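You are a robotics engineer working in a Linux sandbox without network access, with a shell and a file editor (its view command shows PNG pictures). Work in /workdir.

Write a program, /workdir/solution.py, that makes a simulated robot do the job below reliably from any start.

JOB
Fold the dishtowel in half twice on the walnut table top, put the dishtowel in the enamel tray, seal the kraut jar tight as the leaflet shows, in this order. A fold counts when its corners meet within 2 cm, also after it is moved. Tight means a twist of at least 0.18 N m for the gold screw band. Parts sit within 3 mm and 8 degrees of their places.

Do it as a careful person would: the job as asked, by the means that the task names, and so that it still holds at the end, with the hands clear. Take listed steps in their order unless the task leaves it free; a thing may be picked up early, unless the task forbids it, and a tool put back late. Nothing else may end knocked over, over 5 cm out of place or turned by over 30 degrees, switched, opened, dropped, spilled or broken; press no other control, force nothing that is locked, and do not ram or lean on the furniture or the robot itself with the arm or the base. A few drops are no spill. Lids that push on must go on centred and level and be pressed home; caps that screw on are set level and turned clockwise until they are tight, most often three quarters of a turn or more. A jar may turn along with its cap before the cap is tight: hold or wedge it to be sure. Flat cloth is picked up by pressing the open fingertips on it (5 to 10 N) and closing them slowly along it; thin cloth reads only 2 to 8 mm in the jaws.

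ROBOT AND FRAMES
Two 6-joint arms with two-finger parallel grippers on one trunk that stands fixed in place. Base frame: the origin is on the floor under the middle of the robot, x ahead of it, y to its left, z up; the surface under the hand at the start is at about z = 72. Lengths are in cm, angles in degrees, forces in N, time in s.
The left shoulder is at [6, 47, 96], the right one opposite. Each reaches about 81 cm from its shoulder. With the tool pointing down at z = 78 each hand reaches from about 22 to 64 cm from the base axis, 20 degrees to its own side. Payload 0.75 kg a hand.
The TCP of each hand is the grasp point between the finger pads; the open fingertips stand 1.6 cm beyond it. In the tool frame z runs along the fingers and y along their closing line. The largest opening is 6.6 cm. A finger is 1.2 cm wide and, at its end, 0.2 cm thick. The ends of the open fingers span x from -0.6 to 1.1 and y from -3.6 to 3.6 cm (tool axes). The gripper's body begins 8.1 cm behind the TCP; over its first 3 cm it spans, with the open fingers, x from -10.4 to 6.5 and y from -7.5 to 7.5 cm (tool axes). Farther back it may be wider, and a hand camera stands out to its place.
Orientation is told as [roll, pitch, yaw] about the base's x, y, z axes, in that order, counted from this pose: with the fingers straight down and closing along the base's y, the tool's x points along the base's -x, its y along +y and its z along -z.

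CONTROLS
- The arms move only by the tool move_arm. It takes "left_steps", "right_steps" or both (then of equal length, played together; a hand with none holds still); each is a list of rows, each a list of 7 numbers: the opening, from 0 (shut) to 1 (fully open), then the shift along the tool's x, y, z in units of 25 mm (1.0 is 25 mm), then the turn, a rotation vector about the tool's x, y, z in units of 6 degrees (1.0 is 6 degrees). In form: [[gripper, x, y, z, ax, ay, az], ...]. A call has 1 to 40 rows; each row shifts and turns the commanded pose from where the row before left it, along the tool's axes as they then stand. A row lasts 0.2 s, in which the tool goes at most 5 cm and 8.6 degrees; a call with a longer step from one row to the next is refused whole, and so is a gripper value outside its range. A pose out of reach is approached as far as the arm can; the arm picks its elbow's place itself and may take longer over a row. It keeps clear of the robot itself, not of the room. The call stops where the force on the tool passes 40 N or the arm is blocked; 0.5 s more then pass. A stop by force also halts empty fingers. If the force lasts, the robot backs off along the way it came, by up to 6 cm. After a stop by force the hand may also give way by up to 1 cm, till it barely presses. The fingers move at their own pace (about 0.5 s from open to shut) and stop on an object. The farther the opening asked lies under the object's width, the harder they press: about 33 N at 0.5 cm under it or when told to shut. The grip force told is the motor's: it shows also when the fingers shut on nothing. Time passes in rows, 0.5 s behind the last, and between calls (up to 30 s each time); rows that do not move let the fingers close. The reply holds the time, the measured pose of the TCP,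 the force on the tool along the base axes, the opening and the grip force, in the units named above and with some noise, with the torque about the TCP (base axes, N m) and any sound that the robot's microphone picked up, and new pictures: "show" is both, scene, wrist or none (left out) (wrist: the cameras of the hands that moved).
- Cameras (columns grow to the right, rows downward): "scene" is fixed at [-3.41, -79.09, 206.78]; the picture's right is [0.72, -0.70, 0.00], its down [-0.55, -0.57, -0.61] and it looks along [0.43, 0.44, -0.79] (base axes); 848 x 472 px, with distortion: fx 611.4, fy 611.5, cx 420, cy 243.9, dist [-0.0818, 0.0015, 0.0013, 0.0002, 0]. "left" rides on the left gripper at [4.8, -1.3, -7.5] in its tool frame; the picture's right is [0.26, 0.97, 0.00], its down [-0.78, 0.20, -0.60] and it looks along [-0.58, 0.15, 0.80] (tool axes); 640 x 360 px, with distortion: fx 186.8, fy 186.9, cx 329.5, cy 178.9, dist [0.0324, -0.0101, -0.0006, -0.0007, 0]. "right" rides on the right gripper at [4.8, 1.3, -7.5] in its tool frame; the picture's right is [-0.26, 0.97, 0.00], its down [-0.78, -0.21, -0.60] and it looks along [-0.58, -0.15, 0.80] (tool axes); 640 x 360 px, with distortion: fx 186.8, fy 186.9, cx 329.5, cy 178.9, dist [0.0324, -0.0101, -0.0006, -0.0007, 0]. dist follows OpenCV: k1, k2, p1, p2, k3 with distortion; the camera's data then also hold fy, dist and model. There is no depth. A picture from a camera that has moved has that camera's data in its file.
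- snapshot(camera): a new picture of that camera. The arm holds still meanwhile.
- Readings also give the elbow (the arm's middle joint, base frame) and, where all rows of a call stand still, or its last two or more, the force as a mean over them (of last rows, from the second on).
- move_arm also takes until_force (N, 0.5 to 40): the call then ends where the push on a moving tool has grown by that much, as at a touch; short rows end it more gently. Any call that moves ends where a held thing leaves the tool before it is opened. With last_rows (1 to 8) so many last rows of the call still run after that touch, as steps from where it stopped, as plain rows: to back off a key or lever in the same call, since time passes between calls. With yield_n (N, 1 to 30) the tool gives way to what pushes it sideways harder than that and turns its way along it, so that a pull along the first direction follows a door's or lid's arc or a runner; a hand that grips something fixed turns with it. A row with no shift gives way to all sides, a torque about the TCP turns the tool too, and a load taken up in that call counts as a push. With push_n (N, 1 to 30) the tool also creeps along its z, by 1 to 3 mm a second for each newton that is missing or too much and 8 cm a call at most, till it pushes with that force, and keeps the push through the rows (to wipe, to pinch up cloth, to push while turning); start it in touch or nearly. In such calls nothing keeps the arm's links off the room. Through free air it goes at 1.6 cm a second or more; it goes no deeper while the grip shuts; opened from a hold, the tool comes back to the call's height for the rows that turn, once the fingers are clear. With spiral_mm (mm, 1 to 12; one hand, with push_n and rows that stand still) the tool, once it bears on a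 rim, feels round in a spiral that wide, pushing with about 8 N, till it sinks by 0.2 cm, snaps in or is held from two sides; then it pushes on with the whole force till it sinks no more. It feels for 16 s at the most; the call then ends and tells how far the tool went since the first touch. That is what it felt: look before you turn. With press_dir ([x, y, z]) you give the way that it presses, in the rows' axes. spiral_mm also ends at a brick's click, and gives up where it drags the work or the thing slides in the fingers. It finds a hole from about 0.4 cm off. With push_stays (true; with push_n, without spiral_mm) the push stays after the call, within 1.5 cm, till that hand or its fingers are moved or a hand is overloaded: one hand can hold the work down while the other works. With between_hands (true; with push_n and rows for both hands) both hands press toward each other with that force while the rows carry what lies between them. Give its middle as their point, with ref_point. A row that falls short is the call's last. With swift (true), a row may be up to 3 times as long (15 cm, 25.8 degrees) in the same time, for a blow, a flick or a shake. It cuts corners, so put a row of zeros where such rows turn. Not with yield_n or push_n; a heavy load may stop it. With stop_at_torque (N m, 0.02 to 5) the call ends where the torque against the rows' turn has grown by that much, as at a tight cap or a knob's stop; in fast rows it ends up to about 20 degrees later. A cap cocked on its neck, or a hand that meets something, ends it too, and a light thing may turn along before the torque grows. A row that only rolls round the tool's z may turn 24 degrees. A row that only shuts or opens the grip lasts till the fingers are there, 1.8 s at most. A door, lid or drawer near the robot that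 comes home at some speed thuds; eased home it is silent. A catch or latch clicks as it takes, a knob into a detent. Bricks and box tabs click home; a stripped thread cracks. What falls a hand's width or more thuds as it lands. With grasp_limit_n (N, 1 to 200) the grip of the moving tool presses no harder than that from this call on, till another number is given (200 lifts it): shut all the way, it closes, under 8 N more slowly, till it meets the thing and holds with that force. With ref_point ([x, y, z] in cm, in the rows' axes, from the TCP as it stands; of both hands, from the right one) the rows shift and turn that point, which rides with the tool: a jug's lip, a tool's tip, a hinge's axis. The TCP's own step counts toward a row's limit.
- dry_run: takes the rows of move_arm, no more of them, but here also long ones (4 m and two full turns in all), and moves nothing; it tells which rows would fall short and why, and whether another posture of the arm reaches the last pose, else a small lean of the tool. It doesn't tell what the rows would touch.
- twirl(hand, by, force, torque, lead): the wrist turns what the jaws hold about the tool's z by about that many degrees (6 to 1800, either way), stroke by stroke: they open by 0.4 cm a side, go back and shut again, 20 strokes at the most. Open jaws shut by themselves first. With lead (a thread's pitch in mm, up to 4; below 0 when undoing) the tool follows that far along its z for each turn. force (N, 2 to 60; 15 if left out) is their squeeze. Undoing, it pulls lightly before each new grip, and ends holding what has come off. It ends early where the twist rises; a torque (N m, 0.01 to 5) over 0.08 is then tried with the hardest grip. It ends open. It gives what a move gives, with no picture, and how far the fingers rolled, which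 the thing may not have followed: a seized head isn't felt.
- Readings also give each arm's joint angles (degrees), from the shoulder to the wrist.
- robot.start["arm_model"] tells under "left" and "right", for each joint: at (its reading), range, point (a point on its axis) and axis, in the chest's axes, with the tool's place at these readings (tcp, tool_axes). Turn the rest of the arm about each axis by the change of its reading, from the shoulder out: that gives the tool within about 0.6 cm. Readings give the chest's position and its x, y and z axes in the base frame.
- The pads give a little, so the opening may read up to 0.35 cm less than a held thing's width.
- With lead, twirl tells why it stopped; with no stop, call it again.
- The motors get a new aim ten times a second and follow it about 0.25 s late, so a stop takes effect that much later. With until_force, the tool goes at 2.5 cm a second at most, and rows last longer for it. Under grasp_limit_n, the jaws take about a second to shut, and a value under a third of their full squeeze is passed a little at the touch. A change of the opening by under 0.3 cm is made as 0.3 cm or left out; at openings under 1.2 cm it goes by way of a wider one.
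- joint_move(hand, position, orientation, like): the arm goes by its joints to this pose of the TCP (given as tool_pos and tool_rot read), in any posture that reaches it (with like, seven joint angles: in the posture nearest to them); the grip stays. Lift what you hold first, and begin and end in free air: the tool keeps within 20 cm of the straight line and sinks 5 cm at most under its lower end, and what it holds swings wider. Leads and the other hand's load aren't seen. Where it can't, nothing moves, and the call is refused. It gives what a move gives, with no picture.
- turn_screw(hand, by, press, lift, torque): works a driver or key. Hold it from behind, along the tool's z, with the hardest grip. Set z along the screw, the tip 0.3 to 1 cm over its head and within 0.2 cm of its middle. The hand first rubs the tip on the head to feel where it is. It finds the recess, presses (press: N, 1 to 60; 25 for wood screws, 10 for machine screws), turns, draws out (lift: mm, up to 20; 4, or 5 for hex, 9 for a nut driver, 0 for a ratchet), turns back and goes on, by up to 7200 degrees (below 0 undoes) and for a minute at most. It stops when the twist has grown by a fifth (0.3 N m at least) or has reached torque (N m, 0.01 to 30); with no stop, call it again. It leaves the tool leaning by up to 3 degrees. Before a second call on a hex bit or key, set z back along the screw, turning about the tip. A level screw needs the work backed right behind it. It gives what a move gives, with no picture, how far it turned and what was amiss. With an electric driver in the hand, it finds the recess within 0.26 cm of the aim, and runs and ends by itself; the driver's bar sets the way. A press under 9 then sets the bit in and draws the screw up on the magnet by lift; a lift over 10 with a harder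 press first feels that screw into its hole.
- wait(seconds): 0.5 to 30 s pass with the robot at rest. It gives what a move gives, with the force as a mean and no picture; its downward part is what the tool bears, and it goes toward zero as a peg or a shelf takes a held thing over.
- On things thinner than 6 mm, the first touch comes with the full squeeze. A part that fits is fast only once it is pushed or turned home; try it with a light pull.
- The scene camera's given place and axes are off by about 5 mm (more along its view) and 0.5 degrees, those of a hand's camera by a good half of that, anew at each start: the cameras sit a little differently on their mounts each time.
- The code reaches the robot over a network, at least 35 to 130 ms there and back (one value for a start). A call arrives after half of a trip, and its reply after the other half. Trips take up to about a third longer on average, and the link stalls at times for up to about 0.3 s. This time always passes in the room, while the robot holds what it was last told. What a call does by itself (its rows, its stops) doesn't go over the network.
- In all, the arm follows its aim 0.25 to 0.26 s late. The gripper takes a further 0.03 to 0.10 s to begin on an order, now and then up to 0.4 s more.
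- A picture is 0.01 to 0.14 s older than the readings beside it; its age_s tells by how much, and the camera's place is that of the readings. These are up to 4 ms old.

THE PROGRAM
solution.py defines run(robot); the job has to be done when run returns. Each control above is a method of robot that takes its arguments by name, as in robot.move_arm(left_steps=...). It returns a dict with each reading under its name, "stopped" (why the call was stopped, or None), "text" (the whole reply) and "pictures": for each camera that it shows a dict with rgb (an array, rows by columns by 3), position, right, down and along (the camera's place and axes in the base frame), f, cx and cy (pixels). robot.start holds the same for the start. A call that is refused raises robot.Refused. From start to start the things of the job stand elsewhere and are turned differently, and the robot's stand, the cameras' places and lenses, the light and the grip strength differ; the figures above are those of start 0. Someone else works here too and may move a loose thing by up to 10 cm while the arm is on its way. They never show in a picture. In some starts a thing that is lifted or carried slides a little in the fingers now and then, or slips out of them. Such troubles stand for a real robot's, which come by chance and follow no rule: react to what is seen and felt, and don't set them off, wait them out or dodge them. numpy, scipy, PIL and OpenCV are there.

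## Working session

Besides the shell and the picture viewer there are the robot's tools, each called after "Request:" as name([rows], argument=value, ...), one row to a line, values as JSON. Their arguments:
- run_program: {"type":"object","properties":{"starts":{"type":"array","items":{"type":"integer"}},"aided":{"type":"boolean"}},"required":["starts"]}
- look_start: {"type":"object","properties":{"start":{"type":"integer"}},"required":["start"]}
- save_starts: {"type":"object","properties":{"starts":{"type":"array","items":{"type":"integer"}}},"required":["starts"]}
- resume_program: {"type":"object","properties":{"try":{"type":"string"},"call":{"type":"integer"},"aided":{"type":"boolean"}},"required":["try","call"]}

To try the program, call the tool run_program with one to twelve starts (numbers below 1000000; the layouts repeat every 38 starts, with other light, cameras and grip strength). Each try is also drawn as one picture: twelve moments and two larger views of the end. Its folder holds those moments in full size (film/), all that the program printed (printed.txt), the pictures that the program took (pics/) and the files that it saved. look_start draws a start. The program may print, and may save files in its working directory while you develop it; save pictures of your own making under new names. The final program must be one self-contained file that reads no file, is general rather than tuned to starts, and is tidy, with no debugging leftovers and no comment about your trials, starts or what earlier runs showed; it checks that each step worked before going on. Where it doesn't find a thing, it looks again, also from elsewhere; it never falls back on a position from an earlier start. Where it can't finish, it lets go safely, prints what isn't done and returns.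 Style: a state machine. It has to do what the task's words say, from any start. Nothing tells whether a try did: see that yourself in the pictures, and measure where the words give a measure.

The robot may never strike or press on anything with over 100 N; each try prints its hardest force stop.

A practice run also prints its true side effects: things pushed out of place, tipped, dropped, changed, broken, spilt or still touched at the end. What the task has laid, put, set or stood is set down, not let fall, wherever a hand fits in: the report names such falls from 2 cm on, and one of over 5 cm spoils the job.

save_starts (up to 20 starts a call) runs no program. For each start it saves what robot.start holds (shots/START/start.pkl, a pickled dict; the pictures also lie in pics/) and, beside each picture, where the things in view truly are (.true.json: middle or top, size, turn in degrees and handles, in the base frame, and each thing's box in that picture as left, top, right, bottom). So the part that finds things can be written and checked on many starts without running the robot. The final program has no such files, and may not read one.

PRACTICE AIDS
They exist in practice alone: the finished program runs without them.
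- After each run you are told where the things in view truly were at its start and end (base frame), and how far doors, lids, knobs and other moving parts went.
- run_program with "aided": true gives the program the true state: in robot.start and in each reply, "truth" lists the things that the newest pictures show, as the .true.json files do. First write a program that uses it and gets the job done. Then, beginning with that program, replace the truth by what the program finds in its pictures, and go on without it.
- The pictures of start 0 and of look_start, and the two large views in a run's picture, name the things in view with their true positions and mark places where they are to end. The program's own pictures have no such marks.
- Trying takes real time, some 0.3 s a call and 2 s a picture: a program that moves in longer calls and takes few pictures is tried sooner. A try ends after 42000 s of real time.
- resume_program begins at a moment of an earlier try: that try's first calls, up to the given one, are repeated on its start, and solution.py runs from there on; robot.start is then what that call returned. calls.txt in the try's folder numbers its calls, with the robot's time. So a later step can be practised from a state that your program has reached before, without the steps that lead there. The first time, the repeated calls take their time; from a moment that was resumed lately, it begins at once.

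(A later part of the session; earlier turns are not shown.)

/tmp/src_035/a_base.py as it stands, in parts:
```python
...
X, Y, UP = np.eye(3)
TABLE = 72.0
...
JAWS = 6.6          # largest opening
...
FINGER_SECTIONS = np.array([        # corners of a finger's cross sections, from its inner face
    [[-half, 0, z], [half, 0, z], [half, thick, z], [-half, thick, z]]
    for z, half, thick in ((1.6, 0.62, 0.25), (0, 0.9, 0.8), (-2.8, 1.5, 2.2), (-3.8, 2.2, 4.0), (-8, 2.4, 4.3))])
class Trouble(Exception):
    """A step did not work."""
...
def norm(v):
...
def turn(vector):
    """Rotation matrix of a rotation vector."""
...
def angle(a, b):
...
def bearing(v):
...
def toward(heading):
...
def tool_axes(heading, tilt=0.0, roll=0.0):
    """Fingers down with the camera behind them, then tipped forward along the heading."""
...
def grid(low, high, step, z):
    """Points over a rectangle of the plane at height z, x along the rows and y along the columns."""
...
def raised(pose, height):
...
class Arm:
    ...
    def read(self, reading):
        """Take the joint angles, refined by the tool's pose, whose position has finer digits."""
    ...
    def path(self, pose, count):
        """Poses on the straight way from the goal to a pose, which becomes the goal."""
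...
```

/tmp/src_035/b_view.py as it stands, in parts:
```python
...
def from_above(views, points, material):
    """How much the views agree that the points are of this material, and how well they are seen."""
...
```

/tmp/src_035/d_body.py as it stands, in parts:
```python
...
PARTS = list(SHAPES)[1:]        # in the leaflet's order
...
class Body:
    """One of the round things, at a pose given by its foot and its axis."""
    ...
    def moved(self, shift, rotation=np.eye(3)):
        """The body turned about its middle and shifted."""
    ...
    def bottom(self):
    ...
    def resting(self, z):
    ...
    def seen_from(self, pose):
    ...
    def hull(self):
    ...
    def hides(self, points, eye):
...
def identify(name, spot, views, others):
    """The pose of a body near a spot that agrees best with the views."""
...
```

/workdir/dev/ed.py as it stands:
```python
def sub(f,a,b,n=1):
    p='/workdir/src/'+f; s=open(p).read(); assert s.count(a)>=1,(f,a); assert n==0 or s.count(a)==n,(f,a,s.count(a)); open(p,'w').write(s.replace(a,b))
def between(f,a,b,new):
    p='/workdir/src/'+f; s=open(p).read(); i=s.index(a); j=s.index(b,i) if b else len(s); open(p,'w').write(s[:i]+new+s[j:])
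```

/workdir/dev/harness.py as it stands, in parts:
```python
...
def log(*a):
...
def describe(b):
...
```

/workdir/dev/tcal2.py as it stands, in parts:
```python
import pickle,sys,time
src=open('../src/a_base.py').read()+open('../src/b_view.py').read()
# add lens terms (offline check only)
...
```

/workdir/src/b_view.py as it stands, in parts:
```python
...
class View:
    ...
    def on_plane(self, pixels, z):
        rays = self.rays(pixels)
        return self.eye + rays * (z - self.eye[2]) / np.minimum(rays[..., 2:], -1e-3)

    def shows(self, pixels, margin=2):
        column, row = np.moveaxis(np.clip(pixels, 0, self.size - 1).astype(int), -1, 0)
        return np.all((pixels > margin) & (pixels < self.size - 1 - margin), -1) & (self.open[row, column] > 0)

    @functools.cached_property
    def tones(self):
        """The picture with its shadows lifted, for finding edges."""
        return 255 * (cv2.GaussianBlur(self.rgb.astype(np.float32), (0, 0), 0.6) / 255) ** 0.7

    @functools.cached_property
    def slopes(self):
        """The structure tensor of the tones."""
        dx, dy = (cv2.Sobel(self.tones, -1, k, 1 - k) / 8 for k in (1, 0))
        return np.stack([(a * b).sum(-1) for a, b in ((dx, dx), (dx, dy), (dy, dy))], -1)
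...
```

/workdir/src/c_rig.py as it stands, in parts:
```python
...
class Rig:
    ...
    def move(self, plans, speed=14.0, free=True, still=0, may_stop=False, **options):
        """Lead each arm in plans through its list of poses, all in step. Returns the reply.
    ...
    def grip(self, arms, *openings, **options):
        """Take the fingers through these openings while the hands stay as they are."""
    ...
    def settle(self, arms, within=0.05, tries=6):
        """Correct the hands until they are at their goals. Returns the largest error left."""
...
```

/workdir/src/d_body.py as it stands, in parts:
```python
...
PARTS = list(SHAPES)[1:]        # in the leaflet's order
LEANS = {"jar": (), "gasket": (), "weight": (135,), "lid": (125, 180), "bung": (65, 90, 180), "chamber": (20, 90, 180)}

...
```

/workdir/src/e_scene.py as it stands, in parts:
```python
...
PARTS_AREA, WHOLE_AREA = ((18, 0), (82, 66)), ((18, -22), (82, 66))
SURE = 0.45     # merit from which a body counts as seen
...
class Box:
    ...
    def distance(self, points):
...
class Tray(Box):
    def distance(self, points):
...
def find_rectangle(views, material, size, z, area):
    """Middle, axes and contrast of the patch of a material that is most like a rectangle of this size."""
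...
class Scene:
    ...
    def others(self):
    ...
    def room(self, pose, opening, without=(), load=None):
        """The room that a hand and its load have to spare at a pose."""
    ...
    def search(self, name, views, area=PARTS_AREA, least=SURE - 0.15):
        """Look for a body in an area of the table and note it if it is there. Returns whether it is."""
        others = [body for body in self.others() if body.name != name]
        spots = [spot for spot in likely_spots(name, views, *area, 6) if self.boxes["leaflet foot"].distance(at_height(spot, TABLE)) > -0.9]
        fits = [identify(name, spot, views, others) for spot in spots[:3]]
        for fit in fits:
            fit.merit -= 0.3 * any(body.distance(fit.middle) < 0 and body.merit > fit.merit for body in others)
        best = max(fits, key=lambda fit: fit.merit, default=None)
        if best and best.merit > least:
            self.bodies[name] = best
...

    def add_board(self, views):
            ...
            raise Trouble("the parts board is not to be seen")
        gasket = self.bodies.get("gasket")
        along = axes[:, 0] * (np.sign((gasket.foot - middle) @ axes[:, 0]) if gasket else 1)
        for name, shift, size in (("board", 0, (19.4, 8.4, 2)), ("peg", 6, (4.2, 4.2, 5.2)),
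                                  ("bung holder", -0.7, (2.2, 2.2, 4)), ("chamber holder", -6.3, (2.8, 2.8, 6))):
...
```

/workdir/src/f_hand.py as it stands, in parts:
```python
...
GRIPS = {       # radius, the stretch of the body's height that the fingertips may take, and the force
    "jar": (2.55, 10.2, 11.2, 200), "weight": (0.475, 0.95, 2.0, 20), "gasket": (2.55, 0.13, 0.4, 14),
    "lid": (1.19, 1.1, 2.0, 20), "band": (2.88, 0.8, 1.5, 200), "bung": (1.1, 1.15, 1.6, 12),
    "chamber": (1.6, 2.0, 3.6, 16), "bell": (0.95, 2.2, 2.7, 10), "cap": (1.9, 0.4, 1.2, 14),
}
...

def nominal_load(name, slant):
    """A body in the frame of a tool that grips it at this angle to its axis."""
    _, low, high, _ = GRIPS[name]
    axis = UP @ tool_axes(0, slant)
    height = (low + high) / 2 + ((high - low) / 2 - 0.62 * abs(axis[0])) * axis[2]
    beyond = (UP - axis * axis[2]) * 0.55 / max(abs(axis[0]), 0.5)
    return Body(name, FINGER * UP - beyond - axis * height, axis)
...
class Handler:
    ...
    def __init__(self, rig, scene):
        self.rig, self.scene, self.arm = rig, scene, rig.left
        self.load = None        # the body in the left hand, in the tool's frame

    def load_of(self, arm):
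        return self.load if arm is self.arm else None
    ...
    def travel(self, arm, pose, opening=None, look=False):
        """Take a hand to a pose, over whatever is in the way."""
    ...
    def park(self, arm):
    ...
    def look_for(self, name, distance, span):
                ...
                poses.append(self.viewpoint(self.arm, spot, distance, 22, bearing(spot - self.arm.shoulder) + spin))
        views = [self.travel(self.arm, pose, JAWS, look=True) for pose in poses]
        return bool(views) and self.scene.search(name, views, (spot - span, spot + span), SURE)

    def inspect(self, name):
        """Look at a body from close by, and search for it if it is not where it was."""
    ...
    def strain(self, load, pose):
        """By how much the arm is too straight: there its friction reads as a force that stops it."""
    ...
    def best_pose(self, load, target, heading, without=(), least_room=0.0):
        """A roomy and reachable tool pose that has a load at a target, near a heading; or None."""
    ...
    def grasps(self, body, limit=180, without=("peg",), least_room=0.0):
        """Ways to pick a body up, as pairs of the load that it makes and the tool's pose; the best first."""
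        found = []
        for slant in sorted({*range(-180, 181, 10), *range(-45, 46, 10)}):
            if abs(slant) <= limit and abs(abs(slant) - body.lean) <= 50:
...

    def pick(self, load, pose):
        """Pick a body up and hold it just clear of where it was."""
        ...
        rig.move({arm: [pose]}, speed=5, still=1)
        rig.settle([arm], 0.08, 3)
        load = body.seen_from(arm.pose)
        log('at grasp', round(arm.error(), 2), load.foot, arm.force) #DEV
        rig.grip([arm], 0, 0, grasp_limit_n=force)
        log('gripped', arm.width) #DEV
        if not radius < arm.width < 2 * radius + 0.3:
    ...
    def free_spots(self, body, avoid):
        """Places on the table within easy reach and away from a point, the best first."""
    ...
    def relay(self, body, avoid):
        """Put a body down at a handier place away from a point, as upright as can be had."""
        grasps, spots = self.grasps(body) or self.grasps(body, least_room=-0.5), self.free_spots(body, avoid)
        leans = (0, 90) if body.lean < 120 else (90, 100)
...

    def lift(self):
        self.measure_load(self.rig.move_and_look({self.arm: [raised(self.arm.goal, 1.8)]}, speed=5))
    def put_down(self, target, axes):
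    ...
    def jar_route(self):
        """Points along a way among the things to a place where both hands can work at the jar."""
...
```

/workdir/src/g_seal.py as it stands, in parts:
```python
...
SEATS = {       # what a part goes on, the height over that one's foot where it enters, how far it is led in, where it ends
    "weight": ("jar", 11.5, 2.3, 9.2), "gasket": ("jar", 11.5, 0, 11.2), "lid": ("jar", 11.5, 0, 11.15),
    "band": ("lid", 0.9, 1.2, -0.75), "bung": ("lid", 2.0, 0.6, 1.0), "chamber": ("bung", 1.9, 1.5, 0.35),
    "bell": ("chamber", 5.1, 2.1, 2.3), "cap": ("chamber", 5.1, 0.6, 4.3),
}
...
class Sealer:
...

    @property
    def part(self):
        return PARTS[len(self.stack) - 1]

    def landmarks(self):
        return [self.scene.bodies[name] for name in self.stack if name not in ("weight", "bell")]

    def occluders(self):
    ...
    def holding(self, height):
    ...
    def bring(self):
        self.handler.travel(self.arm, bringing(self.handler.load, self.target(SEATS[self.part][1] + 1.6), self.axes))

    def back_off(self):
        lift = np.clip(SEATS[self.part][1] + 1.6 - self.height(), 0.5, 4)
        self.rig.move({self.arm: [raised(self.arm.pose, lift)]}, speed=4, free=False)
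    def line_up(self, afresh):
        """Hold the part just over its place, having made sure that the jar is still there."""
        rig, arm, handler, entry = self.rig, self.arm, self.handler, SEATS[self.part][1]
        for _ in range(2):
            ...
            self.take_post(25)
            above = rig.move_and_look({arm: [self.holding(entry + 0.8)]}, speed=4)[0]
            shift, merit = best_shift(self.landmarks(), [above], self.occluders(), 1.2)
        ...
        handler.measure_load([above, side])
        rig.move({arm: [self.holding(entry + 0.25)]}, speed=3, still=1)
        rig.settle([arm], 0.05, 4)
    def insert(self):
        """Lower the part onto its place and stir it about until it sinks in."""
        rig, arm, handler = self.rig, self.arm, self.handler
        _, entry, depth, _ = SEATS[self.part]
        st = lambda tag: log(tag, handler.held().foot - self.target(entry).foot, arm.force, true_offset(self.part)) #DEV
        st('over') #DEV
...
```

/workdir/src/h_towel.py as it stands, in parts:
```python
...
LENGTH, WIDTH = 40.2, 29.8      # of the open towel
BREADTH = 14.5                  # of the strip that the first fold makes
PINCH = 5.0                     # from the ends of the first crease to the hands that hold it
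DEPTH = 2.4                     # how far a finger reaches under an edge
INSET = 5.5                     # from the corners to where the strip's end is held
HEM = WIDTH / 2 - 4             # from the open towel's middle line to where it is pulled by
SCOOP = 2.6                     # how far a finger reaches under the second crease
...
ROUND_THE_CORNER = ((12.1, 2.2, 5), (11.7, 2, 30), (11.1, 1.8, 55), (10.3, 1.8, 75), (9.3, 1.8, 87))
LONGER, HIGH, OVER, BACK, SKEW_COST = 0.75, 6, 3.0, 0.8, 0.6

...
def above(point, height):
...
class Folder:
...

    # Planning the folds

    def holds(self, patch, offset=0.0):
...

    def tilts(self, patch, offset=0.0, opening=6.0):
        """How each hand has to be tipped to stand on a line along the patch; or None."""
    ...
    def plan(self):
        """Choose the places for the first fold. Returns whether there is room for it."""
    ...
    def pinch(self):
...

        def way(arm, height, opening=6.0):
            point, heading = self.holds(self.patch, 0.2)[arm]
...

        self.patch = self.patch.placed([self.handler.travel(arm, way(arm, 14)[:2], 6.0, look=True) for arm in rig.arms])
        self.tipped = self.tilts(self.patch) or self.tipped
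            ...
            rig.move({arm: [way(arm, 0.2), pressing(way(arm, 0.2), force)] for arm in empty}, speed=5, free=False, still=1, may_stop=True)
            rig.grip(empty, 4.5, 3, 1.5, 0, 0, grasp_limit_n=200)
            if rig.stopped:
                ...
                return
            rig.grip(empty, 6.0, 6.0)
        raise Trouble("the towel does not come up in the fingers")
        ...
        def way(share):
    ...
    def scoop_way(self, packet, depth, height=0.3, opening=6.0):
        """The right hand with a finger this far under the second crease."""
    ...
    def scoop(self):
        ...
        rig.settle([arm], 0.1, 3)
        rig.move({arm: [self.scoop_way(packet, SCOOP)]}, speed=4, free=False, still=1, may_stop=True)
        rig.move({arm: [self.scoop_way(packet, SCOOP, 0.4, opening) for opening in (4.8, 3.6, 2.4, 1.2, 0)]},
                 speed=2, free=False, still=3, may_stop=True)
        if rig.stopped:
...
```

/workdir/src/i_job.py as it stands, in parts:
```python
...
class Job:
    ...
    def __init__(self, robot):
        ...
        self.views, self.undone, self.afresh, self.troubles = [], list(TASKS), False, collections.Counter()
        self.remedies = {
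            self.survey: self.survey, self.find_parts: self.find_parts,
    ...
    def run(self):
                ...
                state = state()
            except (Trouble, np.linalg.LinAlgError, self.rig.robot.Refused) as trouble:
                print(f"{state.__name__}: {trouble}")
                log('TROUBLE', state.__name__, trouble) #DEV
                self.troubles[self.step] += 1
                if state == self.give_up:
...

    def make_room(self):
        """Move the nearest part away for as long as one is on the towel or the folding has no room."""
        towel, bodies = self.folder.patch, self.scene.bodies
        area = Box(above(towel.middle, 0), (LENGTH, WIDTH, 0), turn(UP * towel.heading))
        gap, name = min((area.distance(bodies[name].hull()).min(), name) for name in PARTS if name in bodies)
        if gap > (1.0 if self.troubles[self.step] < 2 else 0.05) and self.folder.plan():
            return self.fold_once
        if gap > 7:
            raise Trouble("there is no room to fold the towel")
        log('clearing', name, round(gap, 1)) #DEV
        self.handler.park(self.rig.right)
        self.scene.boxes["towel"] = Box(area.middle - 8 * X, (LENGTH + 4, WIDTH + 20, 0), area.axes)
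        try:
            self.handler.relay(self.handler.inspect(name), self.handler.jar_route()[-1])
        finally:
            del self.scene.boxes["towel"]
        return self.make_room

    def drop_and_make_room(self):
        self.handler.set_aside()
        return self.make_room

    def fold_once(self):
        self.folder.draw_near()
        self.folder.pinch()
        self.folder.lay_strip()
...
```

```bash
cd /workdir; cp -r src bak_036 2>/dev/null; cat > /tmp/e1.py <<'EOF'
exec(open('/workdir/dev/ed.py').read())
# 1 pinch opening
sub('h_towel.py','PINCH = 5.0                     # from the ends of the first crease to the hands that hold it\n',
 'PINCH = 5.0                     # from the ends of the first crease to the hands that hold it\nTUCK = 5.0                      # how much cloth they gather there\n')
sub('h_towel.py','def tilts(self, patch, offset=0.0, opening=6.0):','def tilts(self, patch, offset=0.0, opening=TUCK):')
sub('h_towel.py','def way(arm, height, opening=6.0):','def way(arm, height, opening=TUCK):')
sub('h_towel.py','way(arm, 14)[:2], 6.0, look=True)','way(arm, 14)[:2], TUCK, look=True)')
sub('h_towel.py','rig.grip(empty, 4.5, 3, 1.5, 0, 0, grasp_limit_n=200)','rig.grip(empty, *np.linspace(TUCK, 0, 5)[1:], 0, grasp_limit_n=200)')
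sub('h_towel.py','rig.grip(empty, 6.0, 6.0)','rig.grip(empty, TUCK, TUCK)')
# 2 scoop
sub('h_towel.py','LONGER, HIGH, OVER, BACK, SKEW_COST = 0.75, 6, 3.0, 0.8, 0.6','LONGER, HIGH, OVER, BACK, SKEW_COST, LEAD, SPAN = 0.75, 6, 3.0, 0.8, 0.6, 1.4, 2.4')
sub('h_towel.py','''        rig.move({arm: [self.scoop_way(packet, SCOOP)]}, speed=4, free=False, still=1, may_stop=True)
        rig.move({arm: [self.scoop_way(packet, SCOOP, 0.4, opening) for opening in (4.8, 3.6, 2.4, 1.2, 0)]},
                 speed=2, free=False, still=3, may_stop=True)''',
'''        rig.move({arm: [self.scoop_way(packet, SCOOP - LEAD)]}, speed=4, free=False, still=1, may_stop=True)
        rig.move({arm: [self.scoop_way(packet, SCOOP - LEAD * min(opening / SPAN, 1), 0.4, opening) for opening in (4.8, 3.6, 2.4, 1.2, 0)]},
                 speed=2, free=False, still=3, may_stop=True)''')
# 3 propped towel
sub('f_hand.py','''        self.load = None        # the body in the left hand, in the tool's frame
''','''        self.load = None        # the body in the left hand, in the tool's frame
        self.close_views = []   # of the body that was last looked for
''')
sub('f_hand.py','''        views = [self.travel(self.arm, pose, JAWS, look=True) for pose in poses]
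        return bool(views) and self.scene.search(name, views, (spot - span, spot + span), SURE)''',
'''        self.close_views = [self.travel(self.arm, pose, JAWS, look=True) for pose in poses]
        return bool(poses) and self.scene.search(name, self.close_views, (spot - span, spot + span), SURE)''')
sub('h_towel.py','''    # Planning the folds
''','''    def leans_on(self, body, views):
        """Whether the towel is drawn back from a body that stands within its outline, so that it rests against it."""
        towel, points = self.patch, grid(body.middle - 3.5, body.middle + 3.5, 0.25, TABLE + 0.1).reshape(-1, 3)
        within = np.abs((points - towel.middle) @ np.c_[towel.along, towel.across]) < (LENGTH / 2 - 0.8, WIDTH / 2 - 0.8)
        points, bare = points[within.all(1) & (body.distance(points) > 0.5)], 0
        for view in views * bool(len(points)):
            likeness, seen = from_above([view], points, "towel")
            hidden = body.hides(points, view.eye) | body.moved(UP * 0.4).hides(points, view.eye)
            bare += np.count_nonzero((likeness < 0.15) & (seen > 0.02) & ~hidden)
        return bare > 15

    # Planning the folds
''')
between('i_job.py','    def make_room(self):','    def drop_and_make_room','''    def make_room(self):
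        """Move the nearest part away for as long as one is on the towel or the folding has no room."""
        towel, bodies = self.folder.patch, self.scene.bodies
        area = Box(above(towel.middle, 0), (LENGTH, WIDTH, 0), turn(UP * towel.heading))
        gap, name = min((area.distance(bodies[name].hull()).min(), name) for name in PARTS if name in bodies and name not in self.props)
        if gap > (1.0 if self.troubles[self.step] < 2 else 0.05) and self.folder.plan():
            return self.fold_once
        if gap > 7:
            raise Trouble("there is no room to fold the towel")
        log('clearing', name, round(gap, 1)) #DEV
        self.handler.park(self.rig.right)
        body = self.handler.inspect(name)
        if self.folder.leans_on(body, self.handler.close_views):
            log('props the towel') #DEV
            self.props.add(name)
            if self.folder.plan():
                return self.make_room
        self.scene.boxes["towel"] = Box(area.middle - 8 * X, (LENGTH + 4, WIDTH + 20, 0), area.axes)
        try:
            self.handler.relay(body, self.handler.jar_route()[-1])
        finally:
            del self.scene.boxes["towel"]
        return self.make_room

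''')
sub('i_job.py','''        self.remedies = {''','''        self.props = set()      # parts that the towel rests against; it would fall in a heap if they were taken away
        self.remedies = {''')
# 4 gasket
sub('f_hand.py','"gasket": (2.55, 0.13, 0.4, 14)','"gasket": (2.55, 0.05, 0.4, 14)')
sub('f_hand.py','''def nominal_load(name, slant):
    """A body in the frame of a tool that grips it at this angle to its axis."""
    _, low, high, _ = GRIPS[name]
    axis = UP @ tool_axes(0, slant)
    height = (low + high) / 2 + ((high - low) / 2 - 0.62 * abs(axis[0])) * axis[2]
''','''def nominal_load(name, slant, deeper=0.0):
    """A body in the frame of a tool that grips it at this angle to its axis."""
    _, low, high, _ = GRIPS[name]
    axis = UP @ tool_axes(0, slant)
    height = (low + high) / 2 + ((high - low) / 2 - 0.62 * abs(axis[0]) + deeper) * axis[2]
''')
between('f_hand.py','        found = []\n        for slant in sorted','    def pick(self','''        found, slants = [], sorted({0, *range(-180, 181, 10), *range(-45, 46, 10)})
        for slant, deeper in itertools.product(slants, (0.5, 0.2, 0) if body.name == "gasket" else (0,)):
            if abs(slant) <= limit and abs(abs(slant) - body.lean) <= 50:
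                load = nominal_load(body.name, slant, deeper)
                if pose := self.best_pose(load, body, bearing(body.middle - self.arm.shoulder) + 30, without, least_room):
                    found.append((abs(slant) + 7 * self.strain(load, pose) - 80 * deeper, load, pose))
        return [grasp[1:] for grasp in sorted(found, key=lambda grasp: grasp[0])]

''')
sub('f_hand.py','''        rig.settle([arm], 0.08, 3)
        load = body.seen_from(arm.pose)
''','''        rig.settle([arm], 0.08, 3)
        if name == "gasket" and body.bottom() < TABLE + 0.3 and body.lean < 8:
            rig.move({arm: [(*raised(pose, -0.15), None, -2.5 * UP)]}, speed=2, free=False, still=1)
        load = body.seen_from(arm.pose)
''')
sub('d_body.py','"gasket": (), ','"gasket": (15,), ')
sub('d_body.py','"weight": (135,)','"weight": (90, 135)')
sub('g_seal.py','''    def landmarks(self):''','''    @property
    def entry(self):
        """The height at which the held part enters, or more if the fingertips reach down past it."""
        load = self.handler.load
        return SEATS[self.part][1] + max(np.max((load.foot - FINGER_SECTIONS[0]) @ load.axis) - 0.2, 0)

    def landmarks(self):''')
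sub('g_seal.py','self.target(SEATS[self.part][1] + 1.6), self.axes)','self.target(self.entry + 1.6), self.axes)')
sub('g_seal.py','np.clip(SEATS[self.part][1] + 1.6 - self.height()','np.clip(self.entry + 1.6 - self.height()')
sub('g_seal.py','rig, arm, handler, entry = self.rig, self.arm, self.handler, SEATS[self.part][1]','rig, arm, handler = self.rig, self.arm, self.handler')
sub('g_seal.py','self.holding(entry + 0.8)','self.holding(self.entry + 0.8)')
sub('g_seal.py','self.holding(entry + 0.25)','self.holding(self.entry + 0.25)')
sub('g_seal.py','        _, entry, depth, _ = SEATS[self.part]\n','        entry, depth = self.entry, SEATS[self.part][2]\n')
# 5 relay
between('f_hand.py','        grasps, spots = self.grasps(body) or','    def lift(self)','''        leans = (0,) if body.lean < 45 else (0, 90) if body.lean < 120 else (90, 100)
        for least_room in (0, -0.5):
            grasps, spots = self.grasps(body, least_room=least_room), self.free_spots(body, avoid)
            for lean, (load, pose), spot, spin in itertools.product(leans, grasps, spots, (0, 180, 90, -90)):
                heading = bearing(spot - self.arm.shoulder)
                target = Body(body.name, spot, turn(np.cross(UP, toward(heading + spin)) * lean) @ UP).resting(TABLE)
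                if (lean or not spin) and abs(angle(load.axis, -UP) - lean) < 51:
                    if down := self.best_pose(load, target, heading, (), least_room):
                        self.pick(load, pose)
                        return self.put_down(target, down[1])
        raise Trouble(f"there is no way to move the {body.name}")

''')
# 6 memory, gasket on the board, hints
sub('b_view.py','''    @functools.cached_property
    def tones(self):''','''    @property
    @functools.lru_cache(10)
    def tones(self):''')
sub('b_view.py','''    @functools.cached_property
    def slopes(self):''','''    @property
    @functools.lru_cache(10)
    def slopes(self):''')
sub('e_scene.py','''        fits = [identify(name, spot, views, others) for spot in spots[:3]]
''','''        spots, last = spots[:3], self.bodies.get(name)
        if last and all(norm((spot - last.middle)[:2]) > 1.5 for spot in spots):
            spots.append(last.middle)
        fits = [identify(name, spot, views, others) for spot in spots]
''')
sub('e_scene.py','''        gasket = self.bodies.get("gasket")
        along = axes[:, 0] * (np.sign((gasket.foot - middle) @ axes[:, 0]) if gasket else 1)
''','''        ends = [identify("gasket", middle + side * 6 * axes[:, 0] + 1.4 * UP, views, self.others()) for side in (1, -1)]
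        on_peg = max(ends, key=lambda body: body.merit)
        log('ends', [describe(b) for b in ends]) #DEV
        along = axes[:, 0] * np.sign((on_peg.foot - middle) @ axes[:, 0])
        if on_peg.merit > (self.bodies["gasket"].merit if "gasket" in self.bodies else SURE):
            self.bodies["gasket"] = on_peg
''')
# 7
sub('i_job.py','except (Trouble, np.linalg.LinAlgError, self.rig.robot.Refused) as trouble:','except (Trouble, self.rig.robot.Refused, ValueError, LookupError, cv2.error) as trouble:')
sub('i_job.py',"                log('TROUBLE', state.__name__, trouble) #DEV\n","                log('TROUBLE', state.__name__, trouble, '' if isinstance(trouble, Trouble) else traceback.format_exc()) #DEV\n")
EOF
python3 /tmp/e1.py && ./mk.sh z2 p1; cat dev/data.py; ls dev | tr '\n' ' '
```

```text
exec(open('/workdir/dev/src.py').read())
NAMES=dict(weight='stoneware pickle weight',gasket='orange jar gasket',lid='white airlock lid',band='gold screw band',bung='black rubber bung',chamber='clear airlock chamber',bell='green airlock bell',cap='red airlock cap',jar='kraut jar',board='airlock parts board',tray='enamel tray',towel='dishtowel',leaflet='kraut jar leaflet',table='walnut table top')
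SURVEYS={s:f'/workdir/runs/020_start{s}' for s in(0,1,2,7,9,11,15,18,20,22,29,34)}; SURVEYS.update({s:f'/workdir/runs/013_start{s}' for s in(6,8,10,13)}); SURVEYS.update({s:f'/workdir/runs/009_start{s}' for s in(3,4,5,14)})
def load(d,upto=None,cal=None):
    L=pickle.load(open(d+'/log.pkl','rb')); s=int(d.split('start')[-1].split('_')[0]); arms=[Arm(n,L[0][2]) for n in('left','right')]
    f=d+'/cal.pkl' if os.path.exists(d+'/cal.pkl') else f'/workdir/dev/cal/{s}.pkl'
    for a,c in zip(arms,pickle.load(open(f,'rb'))): a.offsets,a.sag,a.mount=c
    views=[];T={}
    for i,e in enumerate(L[:upto]):
        r=e[2]
        for t in r.get('truth') or []: T[t['name']]=t
        if 'left_tool_pos' in r:
            for a in arms: a.read(r)
        for a in arms:
            if a.name in (r.get('pictures') or {}): v=View(r['pictures'][a.name],a); v.call=i; v.T={k:T[n] for k,n in NAMES.items() if n in T}; views.append(v)
    for a in arms:
        if any(v.arm is a for v in views): balance_white(a,views[:30])
    return arms,views,{k:T[n] for k,n in NAMES.items() if n in T}
def draw(v,bodies,c=None,r=60,k=4,others=()):
    p=v.project(bodies[0].middle if c is None else c); M=np.array([[-k,0,k*(r+p[0])],[0,-k,k*(r+p[1])]],float)
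    im=cv2.warpAffine(v.rgb,M,(int(2*r*k),int(2*r*k)),flags=cv2.INTER_CUBIC)
    for b in bodies:
        P=b.edges(v,list(bodies)+list(others))[0]
        for q in v.project(P)@M[:,:2].T+M[:,2]: cv2.circle(im,(int(round(q[0])),int(round(q[1]))),1,(255,0,255),-1)
    return im[...,::-1]
def sheet(ims,n=4,f='v/a.png'):
    ims=list(ims); ims+=[ims[0]*0]*(-len(ims)%n); cv2.imwrite(f,np.vstack([np.hstack(ims[i:i+n]) for i in range(0,len(ims),n)]))
def profile(pairs,r1,z0,z1,st=.02,others=()):
    """pairs: (body, view). mean edginess over (r,z) on the half facing the eye and the far half"""
    R=np.arange(.1,r1,st);Z=np.arange(z1,z0,-st); acc=np.zeros((2,len(Z),len(R))); n=acc*0
    for b,v in pairs:
        f=unit(np.cross(b.axis,np.cross(v.eye-b.foot,b.axis))); s=np.cross(b.axis,f)
        for th in np.arange(0,6.28,.2):
            P=b.foot+Z[:,None,None]*b.axis+R[None,:,None]*(np.cos(th)*f+np.sin(th)*s); px,nn=v.normals(P,np.cos(th)*s-np.sin(th)*f)
            ok=v.shows(px); k=int(np.cos(th)<0); e=v.edginess(px,nn); acc[k]+=np.minimum(e/(1-e),5)*ok; n[k]+=ok
    return acc/(n+1),R,Z
def show_profile(pairs,r1,z0,z1,st=.02,k=2):
    A,R,Z=profile(pairs,r1,z0,z1,st); A=A/A.max((1,2),keepdims=True); im=np.stack([A[0],(A[0]*A[1])**.5,A[1]],-1)**1.5
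    im=cv2.resize((im*255).astype(np.uint8),None,fx=k,fy=k,interpolation=cv2.INTER_CUBIC)
    for ring in pairs[0][0].rings:
        for r in ring[:2]:
            for z in ring[2:]: cv2.circle(im,(int(((r-.1)/st+.5)*k),int(((z1-z)/st+.5)*k)),3,(0,255,255),1)
    return im
a3.py acc.py both.sh cal cl.py cl2.py cl3.py cl4.py cl5.py cl6.py cl7.py cm.py col.py cw.py data.py dbg.py dbg2.py dist.py e1.py e2.py e3.py e4.py e5.py e6.py ed.py fing.py fl.py fm.py fm2.py fr.py fr2.py fr3.py geo.py harness.py ins.py ins2.py j1.py j2.py k2.py kin.py kv.py lay.py lg.sh loc0.py m1.py mock.py mockc.py mockd.py mockj.py mockt.py mont.py old_h_towel_032.py old_h_towel_034.py ortho.py ortho2.py ovl.py p1.py pk.py pl.py pv.py r1.py recal.py reg.py ring.py roll.py sc.py sfm.py sl.py slides.py sm.sh sol_036.py src.py t.py t1.py tcal.py tcal2.py tf.py tf2.py tf3.py tl.py vis0.py x1.py x10.py x11.py x12.py x13.py x2.py x3.py x4.py x5.py x6.py x7.py x8.py x9.py xlib.py y1.py z1.py z2.py z3.py 
```

```bash
cd /workdir; cat dev/src.py; cat > /tmp/t1.py <<'EOF'
exec(open('/workdir/dev/data.py').read())
import re,glob,time
for d in sorted(glob.glob('/workdir/runs/036_start*')):
    if not os.path.exists(d+'/log.pkl'): continue
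    txt=open(d+'/log.txt').read()
    a=int(re.search(r'\[(\d+) t\d+\] STATE find_parts',txt)[1]); b=int(re.search(r'\[(\d+) t\d+\] cap ',txt)[1])
    arms,views,T=load(d)
    V=[v for v in views if a<v.call<=b and v.arm.name=='left'][:8]
    middle, axes, contrast = find_rectangle(V, "board", (19, 8), TABLE + 1, PARTS_AREA)
    t0=time.process_time()
    ends = [identify("gasket", middle + side * 6 * axes[:, 0] + 1.4 * UP, V, []) for side in (1, -1)]
    g=np.array(V[-1].T['gasket']['centre'])
    s=' '.join(f"[{e.merit:.2f} L{e.lean:.0f} d{norm(e.middle-g):.1f}]" for e in ends)
    # empty peg later
    m=re.search(r'\[(\d+) t\d+\] inspected chamber',txt); o=''
    if m:
        W=[v for v in views if v.call<=int(m[1]) and v.arm.name=='left'][-2:]
        for n in ('gasket','bung'):
            e=identify(n,np.array(V[-1].T[n]['centre']),W,[]); o+=f' empty {n} {e.merit:.2f}'
    print(d[-7:],s,round(time.process_time()-t0,1),o,flush=True)
EOF
OMP_NUM_THREADS=1 python3 /tmp/t1.py
```

```text
import glob,pickle,sys,time,os
exec(''.join(open(f).read() for f in sorted(glob.glob('/workdir/src/[a-y]_*.py'))))
np.set_printoptions(precision=2,suppress=True,linewidth=190)
def log(*a): passTraceback (most recent call last):
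  File "/tmp/t1.py", line 6, in <module>
    a=int(re.search(r'\[(\d+) t\d+\] STATE find_parts',txt)[1]); b=int(re.search(r'\[(\d+) t\d+\] cap ',txt)[1])
          ~~~~~~~~~~~~~~~~~~~~~~~~~~~~~~~~~~~~~~~~~~~~~~~~~^^^
TypeError: 'NoneType' object is not subscriptable
```

```bash
cd /workdir/dev; (OMP_NUM_THREADS=1 timeout 550 python3 mockj.py "list(range(0,38,2))" > /tmp/m_a.txt 2>&1 &) ; OMP_NUM_THREADS=1 timeout 550 python3 mockj.py "list(range(1,38,2))" > /tmp/m_b.txt 2>&1; sleep 20; cat /tmp/m_a.txt /tmp/m_b.txt | cut -c1-200
```

```text
0 ok t556 calls 309 pics 100 cpu 18 jar [41. 12.] bad 0  picks 11 | [-2.  2.] [0, 0] [38.5  -6.18] 90 3.3 8 | 136 32 -20 38 
2 ok t555 calls 306 pics 100 cpu 17 jar [31.  4.] bad 0  picks 11 | [0. 0.] [0, 0] [35.5  -9.45] 90 5.3 2 | 107 32 0 42 
4 ok t559 calls 306 pics 100 cpu 17 jar [40. 11.] bad 0  picks 11 | [0. 0.] [0, 0] [34.   -1.17] 90 3.8 20 | 91 32 0 42 
6 ok t556 calls 306 pics 100 cpu 17 jar [36.  8.] bad 0  picks 11 | [0. 0.] [0, 0] [35.5  -6.03] 90 5.3 8 | 101 32 0 42 
8 ok t564 calls 309 pics 100 cpu 16 jar [31.  3.] bad 0  picks 11 | [-8.  0.] [0, 0] [ 35.5  -12.07] 90 3.7 2 | 97 32 0 42 
10 ok t566 calls 309 pics 100 cpu 17 jar [31.  3.] bad 0  picks 11 | [-2.  0.] [0, 0] [ 35.5  -11.18] 90 3.8 2 | 114 32 0 42 
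12 ok t569 calls 308 pics 100 cpu 17 jar [39. 17.] bad 0  picks 11 | [0. 0.] [0, 0] [31.    5.82] 90 3.7 38 | 130 31 -30 40 
14 ok t577 calls 319 pics 105 cpu 18 jar [40. 11.] bad 0  picks 12 | [0. 0.] [0, 0] [34.  -4.6] 90 3.8 8 | 133 31 -30 40 
16 ok t569 calls 319 pics 105 cpu 19 jar [43. 14.] bad 0  picks 12 | [0. 0.] [0, 0] [34.  -1.5] 90 3.6 17 | 90 32 0 42 
18 ok t619 calls 336 pics 110 cpu 20 jar [43. 15.] bad 0  picks 13 | [-2. -2.] [0, 0] [38.5 -4.9] 90 3.3 17 | 139 31 -30 40 
20 ok t560 calls 306 pics 100 cpu 16 jar [43. 15.] bad 0  picks 11 | [0. 0.] [0, 0] [32.5   7.82] 90 2.3 41 | 74 32 20 42 
22 ok t592 calls 325 pics 107 cpu 19 jar [37.  9.] bad 0  picks 12 bung 0.1 | [-2.  0.] [0, 0] [37.   -2.18] 90 0.6 20 [-2.  0.] [0, 0] [37.   -2.18] 90 0.6 20 | 79 32 0 42 
24 ok t564 calls 306 pics 100 cpu 15 jar [41. 12.] bad 0  picks 11 | [0. 0.] [0, 0] [38.5  -0.17] 90 3.3 29 | 90 32 0 42 
26 ok t565 calls 312 pics 102 cpu 18 jar [31.  1.] bad 0  picks 11 bung 0.8 | [-2.  0.] [0, 0] [ 32.5  -12.18] 90 2.3 2 [-2.  0.] [0, 0] [ 32.5  -12.18] 90 2.3 2 | 92 32 0 42 
28 ok t562 calls 309 pics 100 cpu 16 jar [36.  6.] bad 0  picks 11 | [-2.  0.] [0, 0] [38.5  -7.18] 90 3.3 5 | 130 33 -10 40 
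30 ok t574 calls 319 pics 105 cpu 19 jar [37.  9.] bad 0  picks 12 | [0. 0.] [0, 0] [34.    2.83] 90 0.7 35 | 72 32 0 42 
32 ok t568 calls 313 pics 102 cpu 19 jar [31.  1.] bad 0  picks 11 bung 0.2 | [-6.  0.] [0, 0] [ 34.   -12.18] 90 3.6 5 [-6.  0.] [0, 0] [ 34.   -12.18] 90 3.6 5 | 135 31 -30 40 
34 ok t591 calls 322 pics 105 cpu 17 jar [36.  4.] bad 0  picks 12 | [-6.  2.] [0, 0] [ 38.5  -10.18] 90 3.2 8 | 144 30 -40 36 
36 ok t570 calls 319 pics 105 cpu 21 jar [42. 13.] bad 0  picks 12 | [0. 0.] [0, 0] [34.  -4.1] 90 3.8 11 | 93 32 0 42 
1 ok t608 calls 325 pics 107 cpu 16 jar [36.  2.] bad 0  picks 12 chamber 0.5 | [-8. -6.] [0, 0] [ 37.   -11.18] 90 1.8 8 [-8. -6.] [0, 0] [ 37.   -11.18] 90 1.8 8 | 87 32 0 42 
3 ok t593 calls 332 pics 110 cpu 19 jar [41. 16.] bad 0  picks 13 | [0. 0.] [0, 0] [34.    3.83] 90 3.8 32 | 84 32 0 42 
5 ok t585 calls 319 pics 105 cpu 19 jar [39. 11.] bad 0  picks 12 | [0. 0.] [0, 0] [35.5  -6.28] 82 2.5 8 | 86 32 0 42 
7 ok t620 calls 333 pics 110 cpu 16 jar [42. 13.] bad 0  picks 13 | [0. 0.] [0, 0] [32.5  -2.88] 90 2.3 11 | 133 30 -40 36 
9 ok t561 calls 309 pics 102 cpu 19 jar [32.  6.] bad 0  picks 11 bung 0.1 | [0. 0.] [0, 0] [34.   -7.17] 90 3.8 8 [0. 0.] [0, 0] [34.   -7.17] 90 3.8 8 | 110 32 0 42 
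11 UNDONE t789 calls 447 pics 155 cpu 25 jar [30.  4.] bad 0  picks 26 chamber 0.3 bung 0.7 | [0. 0.] [0, 0] [32.5  -8.18] 90 3.3 2 [0. 0.] [0, 0] [32.5  -8.18] 90 3.3 2 | 116 32 0 42 {'fetch the bung
13 ok t563 calls 309 pics 102 cpu 17 jar [34.  7.] bad 0  picks 11 bung 0.9 | [0. 0.] [0, 0] [31.   -5.18] 90 3.3 8 [0. 0.] [0, 0] [31.   -5.18] 90 3.3 8 | 80 32 0 42 
15 ok t653 calls 349 pics 115 cpu 18 jar [36.  4.] bad 0  picks 14 lid 1.3 | [-8.  0.] [0, 0] [38.5  -8.18] 90 2.7 8 | 98 32 0 42 
17 ok t554 calls 306 pics 100 cpu 16 jar [39. 10.] bad 0  picks 11 | [0. 0.] [0, 0] [32.5 -2. ] 90 2.3 20 | 90 32 0 42 
19 ok t556 calls 306 pics 100 cpu 17 jar [39. 10.] bad 0  picks 11 | [0. 0.] [0, 0] [32.5   2.83] 90 0.5 32 | 67 32 20 42 
21 ok t592 calls 333 pics 110 cpu 18 jar [36.  8.] bad 0  picks 13 weight 1.7 | [0. 0.] [0, 0] [41.5  -0.75] 98 1.7 41 | 86 32 0 42 
23 ok t554 calls 306 pics 100 cpu 16 jar [40. 11.] bad 0  picks 11 | [0. 0.] [0, 0] [34.   -0.58] 90 3.5 20 | 97 32 0 42 
25 ok t564 calls 306 pics 100 cpu 14 jar [40. 11.] bad 0  picks 11 | [0. 0.] [0, 0] [32.5  -4.08] 90 2.3 8 | 80 32 10 42 
27 ok t584 calls 322 pics 105 cpu 19 jar [35.  8.] bad 0  picks 12 | [-2.  0.] [0, 0] [ 35.5  -10.18] 90 5.3 2 | 111 32 0 42 
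29 ok t602 calls 325 pics 109 cpu 17 jar [30.  5.] bad 33 (37, 'right', array([59., 71., 20., -1., 61., 59.]), array([42., 13., 82.])) picks 12 chamber 0.0 bung 0.1 | [0. 0.] [0, 0] [46.    6.82] 90 0
31 ok t572 calls 312 pics 102 cpu 15 jar [33.  6.] bad 0  picks 11 bell 0.0 | [-4.  0.] [0, 0] [31.   -5.58] 90 2.6 8 [-4.  0.] [0, 0] [31.   -5.58] 90 2.6 8 | 141 30 -40 36 
33 ok t616 calls 338 pics 114 cpu 22 jar [40. 11.] bad 0  picks 13 band 0.3 band 0.3 | [0. 0.] [0, 0] [34.   -3.93] 90 3.8 5 | 137 32 -20 38 {'make_room there is no way to move the band'}
35 ok t560 calls 306 pics 100 cpu 17 jar [31.  1.] bad 0  picks 11 | [0. 0.] [0, 0] [ 32.5 -10.8] 90 2.3 2 | 100 32 0 42 
37 ok t598 calls 323 pics 107 cpu 19 jar [40. 11.] bad 0  picks 12 bung 0.2 | [0. 0.] [0, 0] [32.5   4.82] 90 2.3 38 [0. 0.] [0, 0] [32.5   4.82] 90 2.3 38 | 97 32 0 42 
```

```bash
cd /workdir/dev; grep -E '^(11|29|33) ' /tmp/m_b.txt; cat mockj.py; grep -nE 'clearing|TROUBLE|inspected|props' /tmp/mock11.txt /tmp/mock33.txt | cut -c1-170 | head -50
```

```text
11 UNDONE t789 calls 447 pics 155 cpu 25 jar [30.  4.] bad 0  picks 26 chamber 0.3 bung 0.7 | [0. 0.] [0, 0] [32.5  -8.18] 90 3.3 2 [0. 0.] [0, 0] [32.5  -8.18] 90 3.3 2 | 116 32 0 42 {'fetch the bung cannot be taken as it lies'}
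29 ok t602 calls 325 pics 109 cpu 17 jar [30.  5.] bad 33 (37, 'right', array([59., 71., 20., -1., 61., 59.]), array([42., 13., 82.])) picks 12 chamber 0.0 bung 0.1 | [0. 0.] [0, 0] [46.    6.82] 90 0.6 55 [0. 0.] [0, 0] [46.    6.82] 90 0.6 55 [0. 0.] [0, 0] [46.    6.82] 90 0.6 55 | 80 31 40 10 
33 ok t616 calls 338 pics 114 cpu 22 jar [40. 11.] bad 0  picks 13 band 0.3 band 0.3 | [0. 0.] [0, 0] [34.   -3.93] 90 3.8 5 | 137 32 -20 38 {'make_room there is no way to move the band'}
import sys; argv=sys.argv[:]; sys.argv=sys.argv[:1]
from mock import *
real=Fake.move_arm
def move_arm(s,show=None,**k):
    L=s.arms[0]; cloth=not s.hold and 'left_steps' in k and k['left_steps'][-1][0]<.002
    if cloth:
        b=S.TAP.rig.left; tip=b.goal[0]+b.goal[1][:,2]; cloth=min(x.distance(tip) for x in s.bodies.values())>1 or S.TAP.job.sealer.centring
    if cloth: k['left_steps']=[[.045]+r[1:] for r in k['left_steps']]
    r=real(s,show,**k)
    if s.bodies["band"].foot[2]>80 and not s.hold: s.bodies["band"]=Body("band",at_height(s.bodies["band"].foot,82.6))
    if 'stop_at_torque' in k and S.TAP.job.sealer.turned>480: r['stopped']='torque'
    if 'left_steps' in k and len(S.TAP.job.sealer.stack)==8 and S.TAP.rig.left.push[2]<-9: r['heard']='snap'
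    return r
Fake.move_arm=move_arm; Sealer.centring=False
S.note=lambda f,tag,v=None:S.log(tag); S.true_left=lambda f,c,h:c
S.towel_edge=lambda v,a,b,*k:(level(a),unit(level(b-a)))
Patch.fitted=Patch.placed=lambda s,*a:s; Folder.corner_inset=lambda s:4.8
def find(f,v): C=S.corners(); f.patch=Patch(C.mean(0),bearing(C[0]-C[1]+C[3]-C[2]),LENGTH,WIDTH)
Folder.find=find; S.print=lambda *a,**k:print(*a,**k) if k else None
S.MODES={argv[2]:range(99)} if len(argv)>2 and argv[2] in('cloth','seal') else {}; S.PLAN={}
def cached(job):
    sc=S.cached_calibration(job.rig)[0]; job.scene.boxes=sc.boxes; F.scene=job.scene; job.scene.near_edge=F.T[NAMES['table']]['top'][0]-34.5; return job.find_parts
Job.survey=cached
for n in eval(argv[1]):
    F=setup(n%38); S.START=n; S.LOGF=open(f'/tmp/mock{n}.txt','w'); S.TAP=S.Tap(F); t=time.time()
    try: S.experiment(S.TAP); o='ok' if len(S.TAP.job.undone)<=(S.MODE=='cloth') else 'UNDONE'
    except Exception as e: S.log(traceback.format_exc()); o=repr(e)
    S.LOGF.close(); L=open(f'/tmp/mock{n}.txt').read(); g=lambda k:[l.split(k,1)[1].strip()[:60] for l in L.split('\n') if '] '+k in l]
    print(n,o,'t%.0f calls %d pics %d cpu %.0f'%(F.t,len(S.TAP.log),F.pics,time.time()-t),'jar',F.bodies['jar'].foot[:2].round(),'bad',len(F.bad),F.bad[0] if F.bad else '','picks',L.count('at grasp'),*g('clearing'),'|',*g('plan'),'|',*g('tray'),set(g('TROUBLE')) or '',flush=True)
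/tmp/mock11.txt:14:[9 t24] clearing chamber 0.3
/tmp/mock11.txt:21:[23 t53] clearing bung 0.7
/tmp/mock11.txt:22:[26 t63] props the towel
/tmp/mock11.txt:63:[84 t203] inspected weight [34.5 34.6 73. ] lean 0 m0.00 err [0. 0. 0.] T0
/tmp/mock11.txt:81:[107 t244] inspected gasket [59.2 39.2 74.4] lean 0 m0.00 err [0. 0. 0.] T0
/tmp/mock11.txt:99:[130 t282] inspected lid [30.5 24.7 73. ] lean 0 m0.00 err [0. 0. 0.] T0
/tmp/mock11.txt:117:[153 t320] inspected band [36.4 43.7 73. ] lean 0 m0.00 err [0.   0.   0.05] T0
/tmp/mock11.txt:157:[211 t409] inspected bung [32.7 16.5 73. ] lean 65 m0.00 err [0.   0.   0.08] T65
/tmp/mock11.txt:163:[224 t438] inspected bung [46.8 23.5 73. ] lean 90 m0.00 err [14.12  7.03  0.1 ] T65
/tmp/mock11.txt:169:[237 t459] inspected bung [46.8 23.5 73. ] lean 90 m0.00 err [14.12  7.03  0.1 ] T65
/tmp/mock11.txt:175:[248 t473] TROUBLE fetch the bung cannot be taken as it lies 
/tmp/mock11.txt:178:[250 t479] inspected bung [46.8 23.5 73. ] lean 90 m0.00 err [14.12  7.03  0.1 ] T65
/tmp/mock11.txt:184:[263 t500] inspected bung [46.8 23.5 73. ] lean 90 m0.00 err [14.12  7.03  0.1 ] T65
/tmp/mock11.txt:190:[276 t521] inspected bung [46.8 23.5 73. ] lean 90 m0.00 err [14.12  7.03  0.1 ] T65
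/tmp/mock11.txt:196:[287 t535] TROUBLE fetch the bung cannot be taken as it lies 
/tmp/mock11.txt:199:[289 t542] inspected bung [46.8 23.5 73. ] lean 90 m0.00 err [14.12  7.03  0.1 ] T65
/tmp/mock11.txt:205:[302 t563] inspected bung [46.8 23.5 73. ] lean 90 m0.00 err [14.12  7.03  0.1 ] T65
/tmp/mock11.txt:211:[315 t583] inspected bung [46.8 23.5 73. ] lean 90 m0.00 err [14.12  7.03  0.1 ] T65
/tmp/mock11.txt:217:[326 t598] TROUBLE fetch the bung cannot be taken as it lies 
/tmp/mock11.txt:220:[328 t604] inspected bung [46.8 23.5 73. ] lean 90 m0.00 err [14.12  7.03  0.1 ] T65
/tmp/mock11.txt:226:[341 t625] inspected bung [46.8 23.5 73. ] lean 90 m0.00 err [14.12  7.03  0.1 ] T65
/tmp/mock11.txt:232:[354 t646] inspected bung [46.8 23.5 73. ] lean 90 m0.00 err [14.12  7.03  0.1 ] T65
/tmp/mock11.txt:238:[365 t660] TROUBLE fetch the bung cannot be taken as it lies 
/tmp/mock11.txt:241:[367 t667] inspected bung [46.8 23.5 73. ] lean 90 m0.00 err [14.12  7.03  0.1 ] T65
/tmp/mock11.txt:247:[380 t687] inspected bung [46.8 23.5 73. ] lean 90 m0.00 err [14.12  7.03  0.1 ] T65
/tmp/mock11.txt:253:[393 t708] inspected bung [46.8 23.5 73. ] lean 90 m0.00 err [14.12  7.03  0.1 ] T65
/tmp/mock11.txt:259:[404 t723] TROUBLE fetch the bung cannot be taken as it lies 
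/tmp/mock11.txt:262:[406 t729] inspected bung [46.8 23.5 73. ] lean 90 m0.00 err [14.12  7.03  0.1 ] T65
/tmp/mock11.txt:268:[419 t750] inspected bung [46.8 23.5 73. ] lean 90 m0.00 err [14.12  7.03  0.1 ] T65
/tmp/mock11.txt:274:[432 t771] inspected bung [46.8 23.5 73. ] lean 90 m0.00 err [14.12  7.03  0.1 ] T65
/tmp/mock11.txt:280:[443 t785] TROUBLE fetch the bung cannot be taken as it lies 
/tmp/mock33.txt:14:[9 t24] clearing band 0.3
/tmp/mock33.txt:15:[12 t32] TROUBLE make_room there is no way to move the band 
/tmp/mock33.txt:18:[12 t32] clearing band 0.3
/tmp/mock33.txt:19:[15 t37] TROUBLE make_room there is no way to move the band 
/tmp/mock33.txt:60:[73 t178] inspected weight [64.6 31.3 73. ] lean 0 m0.00 err [0. 0. 0.] T0
/tmp/mock33.txt:66:[86 t208] inspected weight [45.5 34.  72.9] lean 0 m0.00 err [-19.1   2.7  -0.1] T0
/tmp/mock33.txt:84:[109 t248] inspected gasket [58.9 46.  74.4] lean 0 m0.00 err [0. 0. 0.] T0
/tmp/mock33.txt:102:[132 t284] inspected lid [25.4 29.9 73. ] lean 0 m0.00 err [0. 0. 0.] T0
/tmp/mock33.txt:120:[155 t318] inspected band [65.3 21.7 73. ] lean 0 m0.00 err [0.   0.   0.05] T0
/tmp/mock33.txt:126:[168 t341] inspected band [45.5 34.  72.8] lean 0 m0.00 err [-19.8   12.3   -0.05] T0
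/tmp/mock33.txt:166:[226 t431] inspected bung [65.3 39.3 73. ] lean 0 m0.00 err [0.   0.   0.05] T0
/tmp/mock33.txt:189:[258 t488] inspected chamber [54.5 35.3 74.6] lean 0 m0.00 err [0.   0.   0.05] T0
/tmp/mock33.txt:208:[282 t528] inspected bell [40.5 40.7 73.5] lean 0 m0.00 err [0.   0.   0.03] T0
/tmp/mock33.txt:227:[306 t567] inspected cap [43.6 25.1 72.8] lean 0 m0.00 err [ 0.    0.   -0.01] T0
```

```bash
cd /workdir; sed -i 's/^    txt=open(d+.\/log.txt.).read()/    txt=open(d+"\/log.txt").read()/; s/STATE find_parts/STATE (?:find_)?parts/' /tmp/t1.py; OMP_NUM_THREADS=1 python3 /tmp/t1.py
```

```text
start11 [0.77 L0 d0.5] [0.10 L0 d12.9] 1.1 
start12 [0.66 L0 d0.6] [0.12 L0 d13.3] 1.1 
start15 [0.98 L0 d0.8] [0.13 L0 d13.3] 1.5  empty gasket 0.35 empty bung 0.00
start17 [0.67 L0 d1.2] [0.07 L16 d13.8] 1.7  empty gasket 0.31 empty bung -0.12
start21 [0.90 L0 d0.3] [0.14 L16 d13.0] 1.5  empty gasket 0.26 empty bung 0.00
start26 [0.94 L0 d0.4] [0.16 L16 d13.0] 1.1  empty gasket 0.00 empty bung 0.00
start29 [1.02 L0 d1.2] [0.09 L0 d11.9] 1.5  empty gasket 0.25 empty bung 0.03
start31 [0.90 L0 d0.3] [0.12 L14 d12.9] 1.1 
start33 [0.88 L0 d0.5] [0.13 L16 d12.9] 1.6  empty gasket 0.31 empty bung -0.02
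start37 [0.86 L0 d1.0] [0.12 L15 d12.7] 1.2 
start39 [0.97 L0 d0.3] [0.11 L0 d13.5] 1.4  empty gasket 0.33 empty bung 0.00
```

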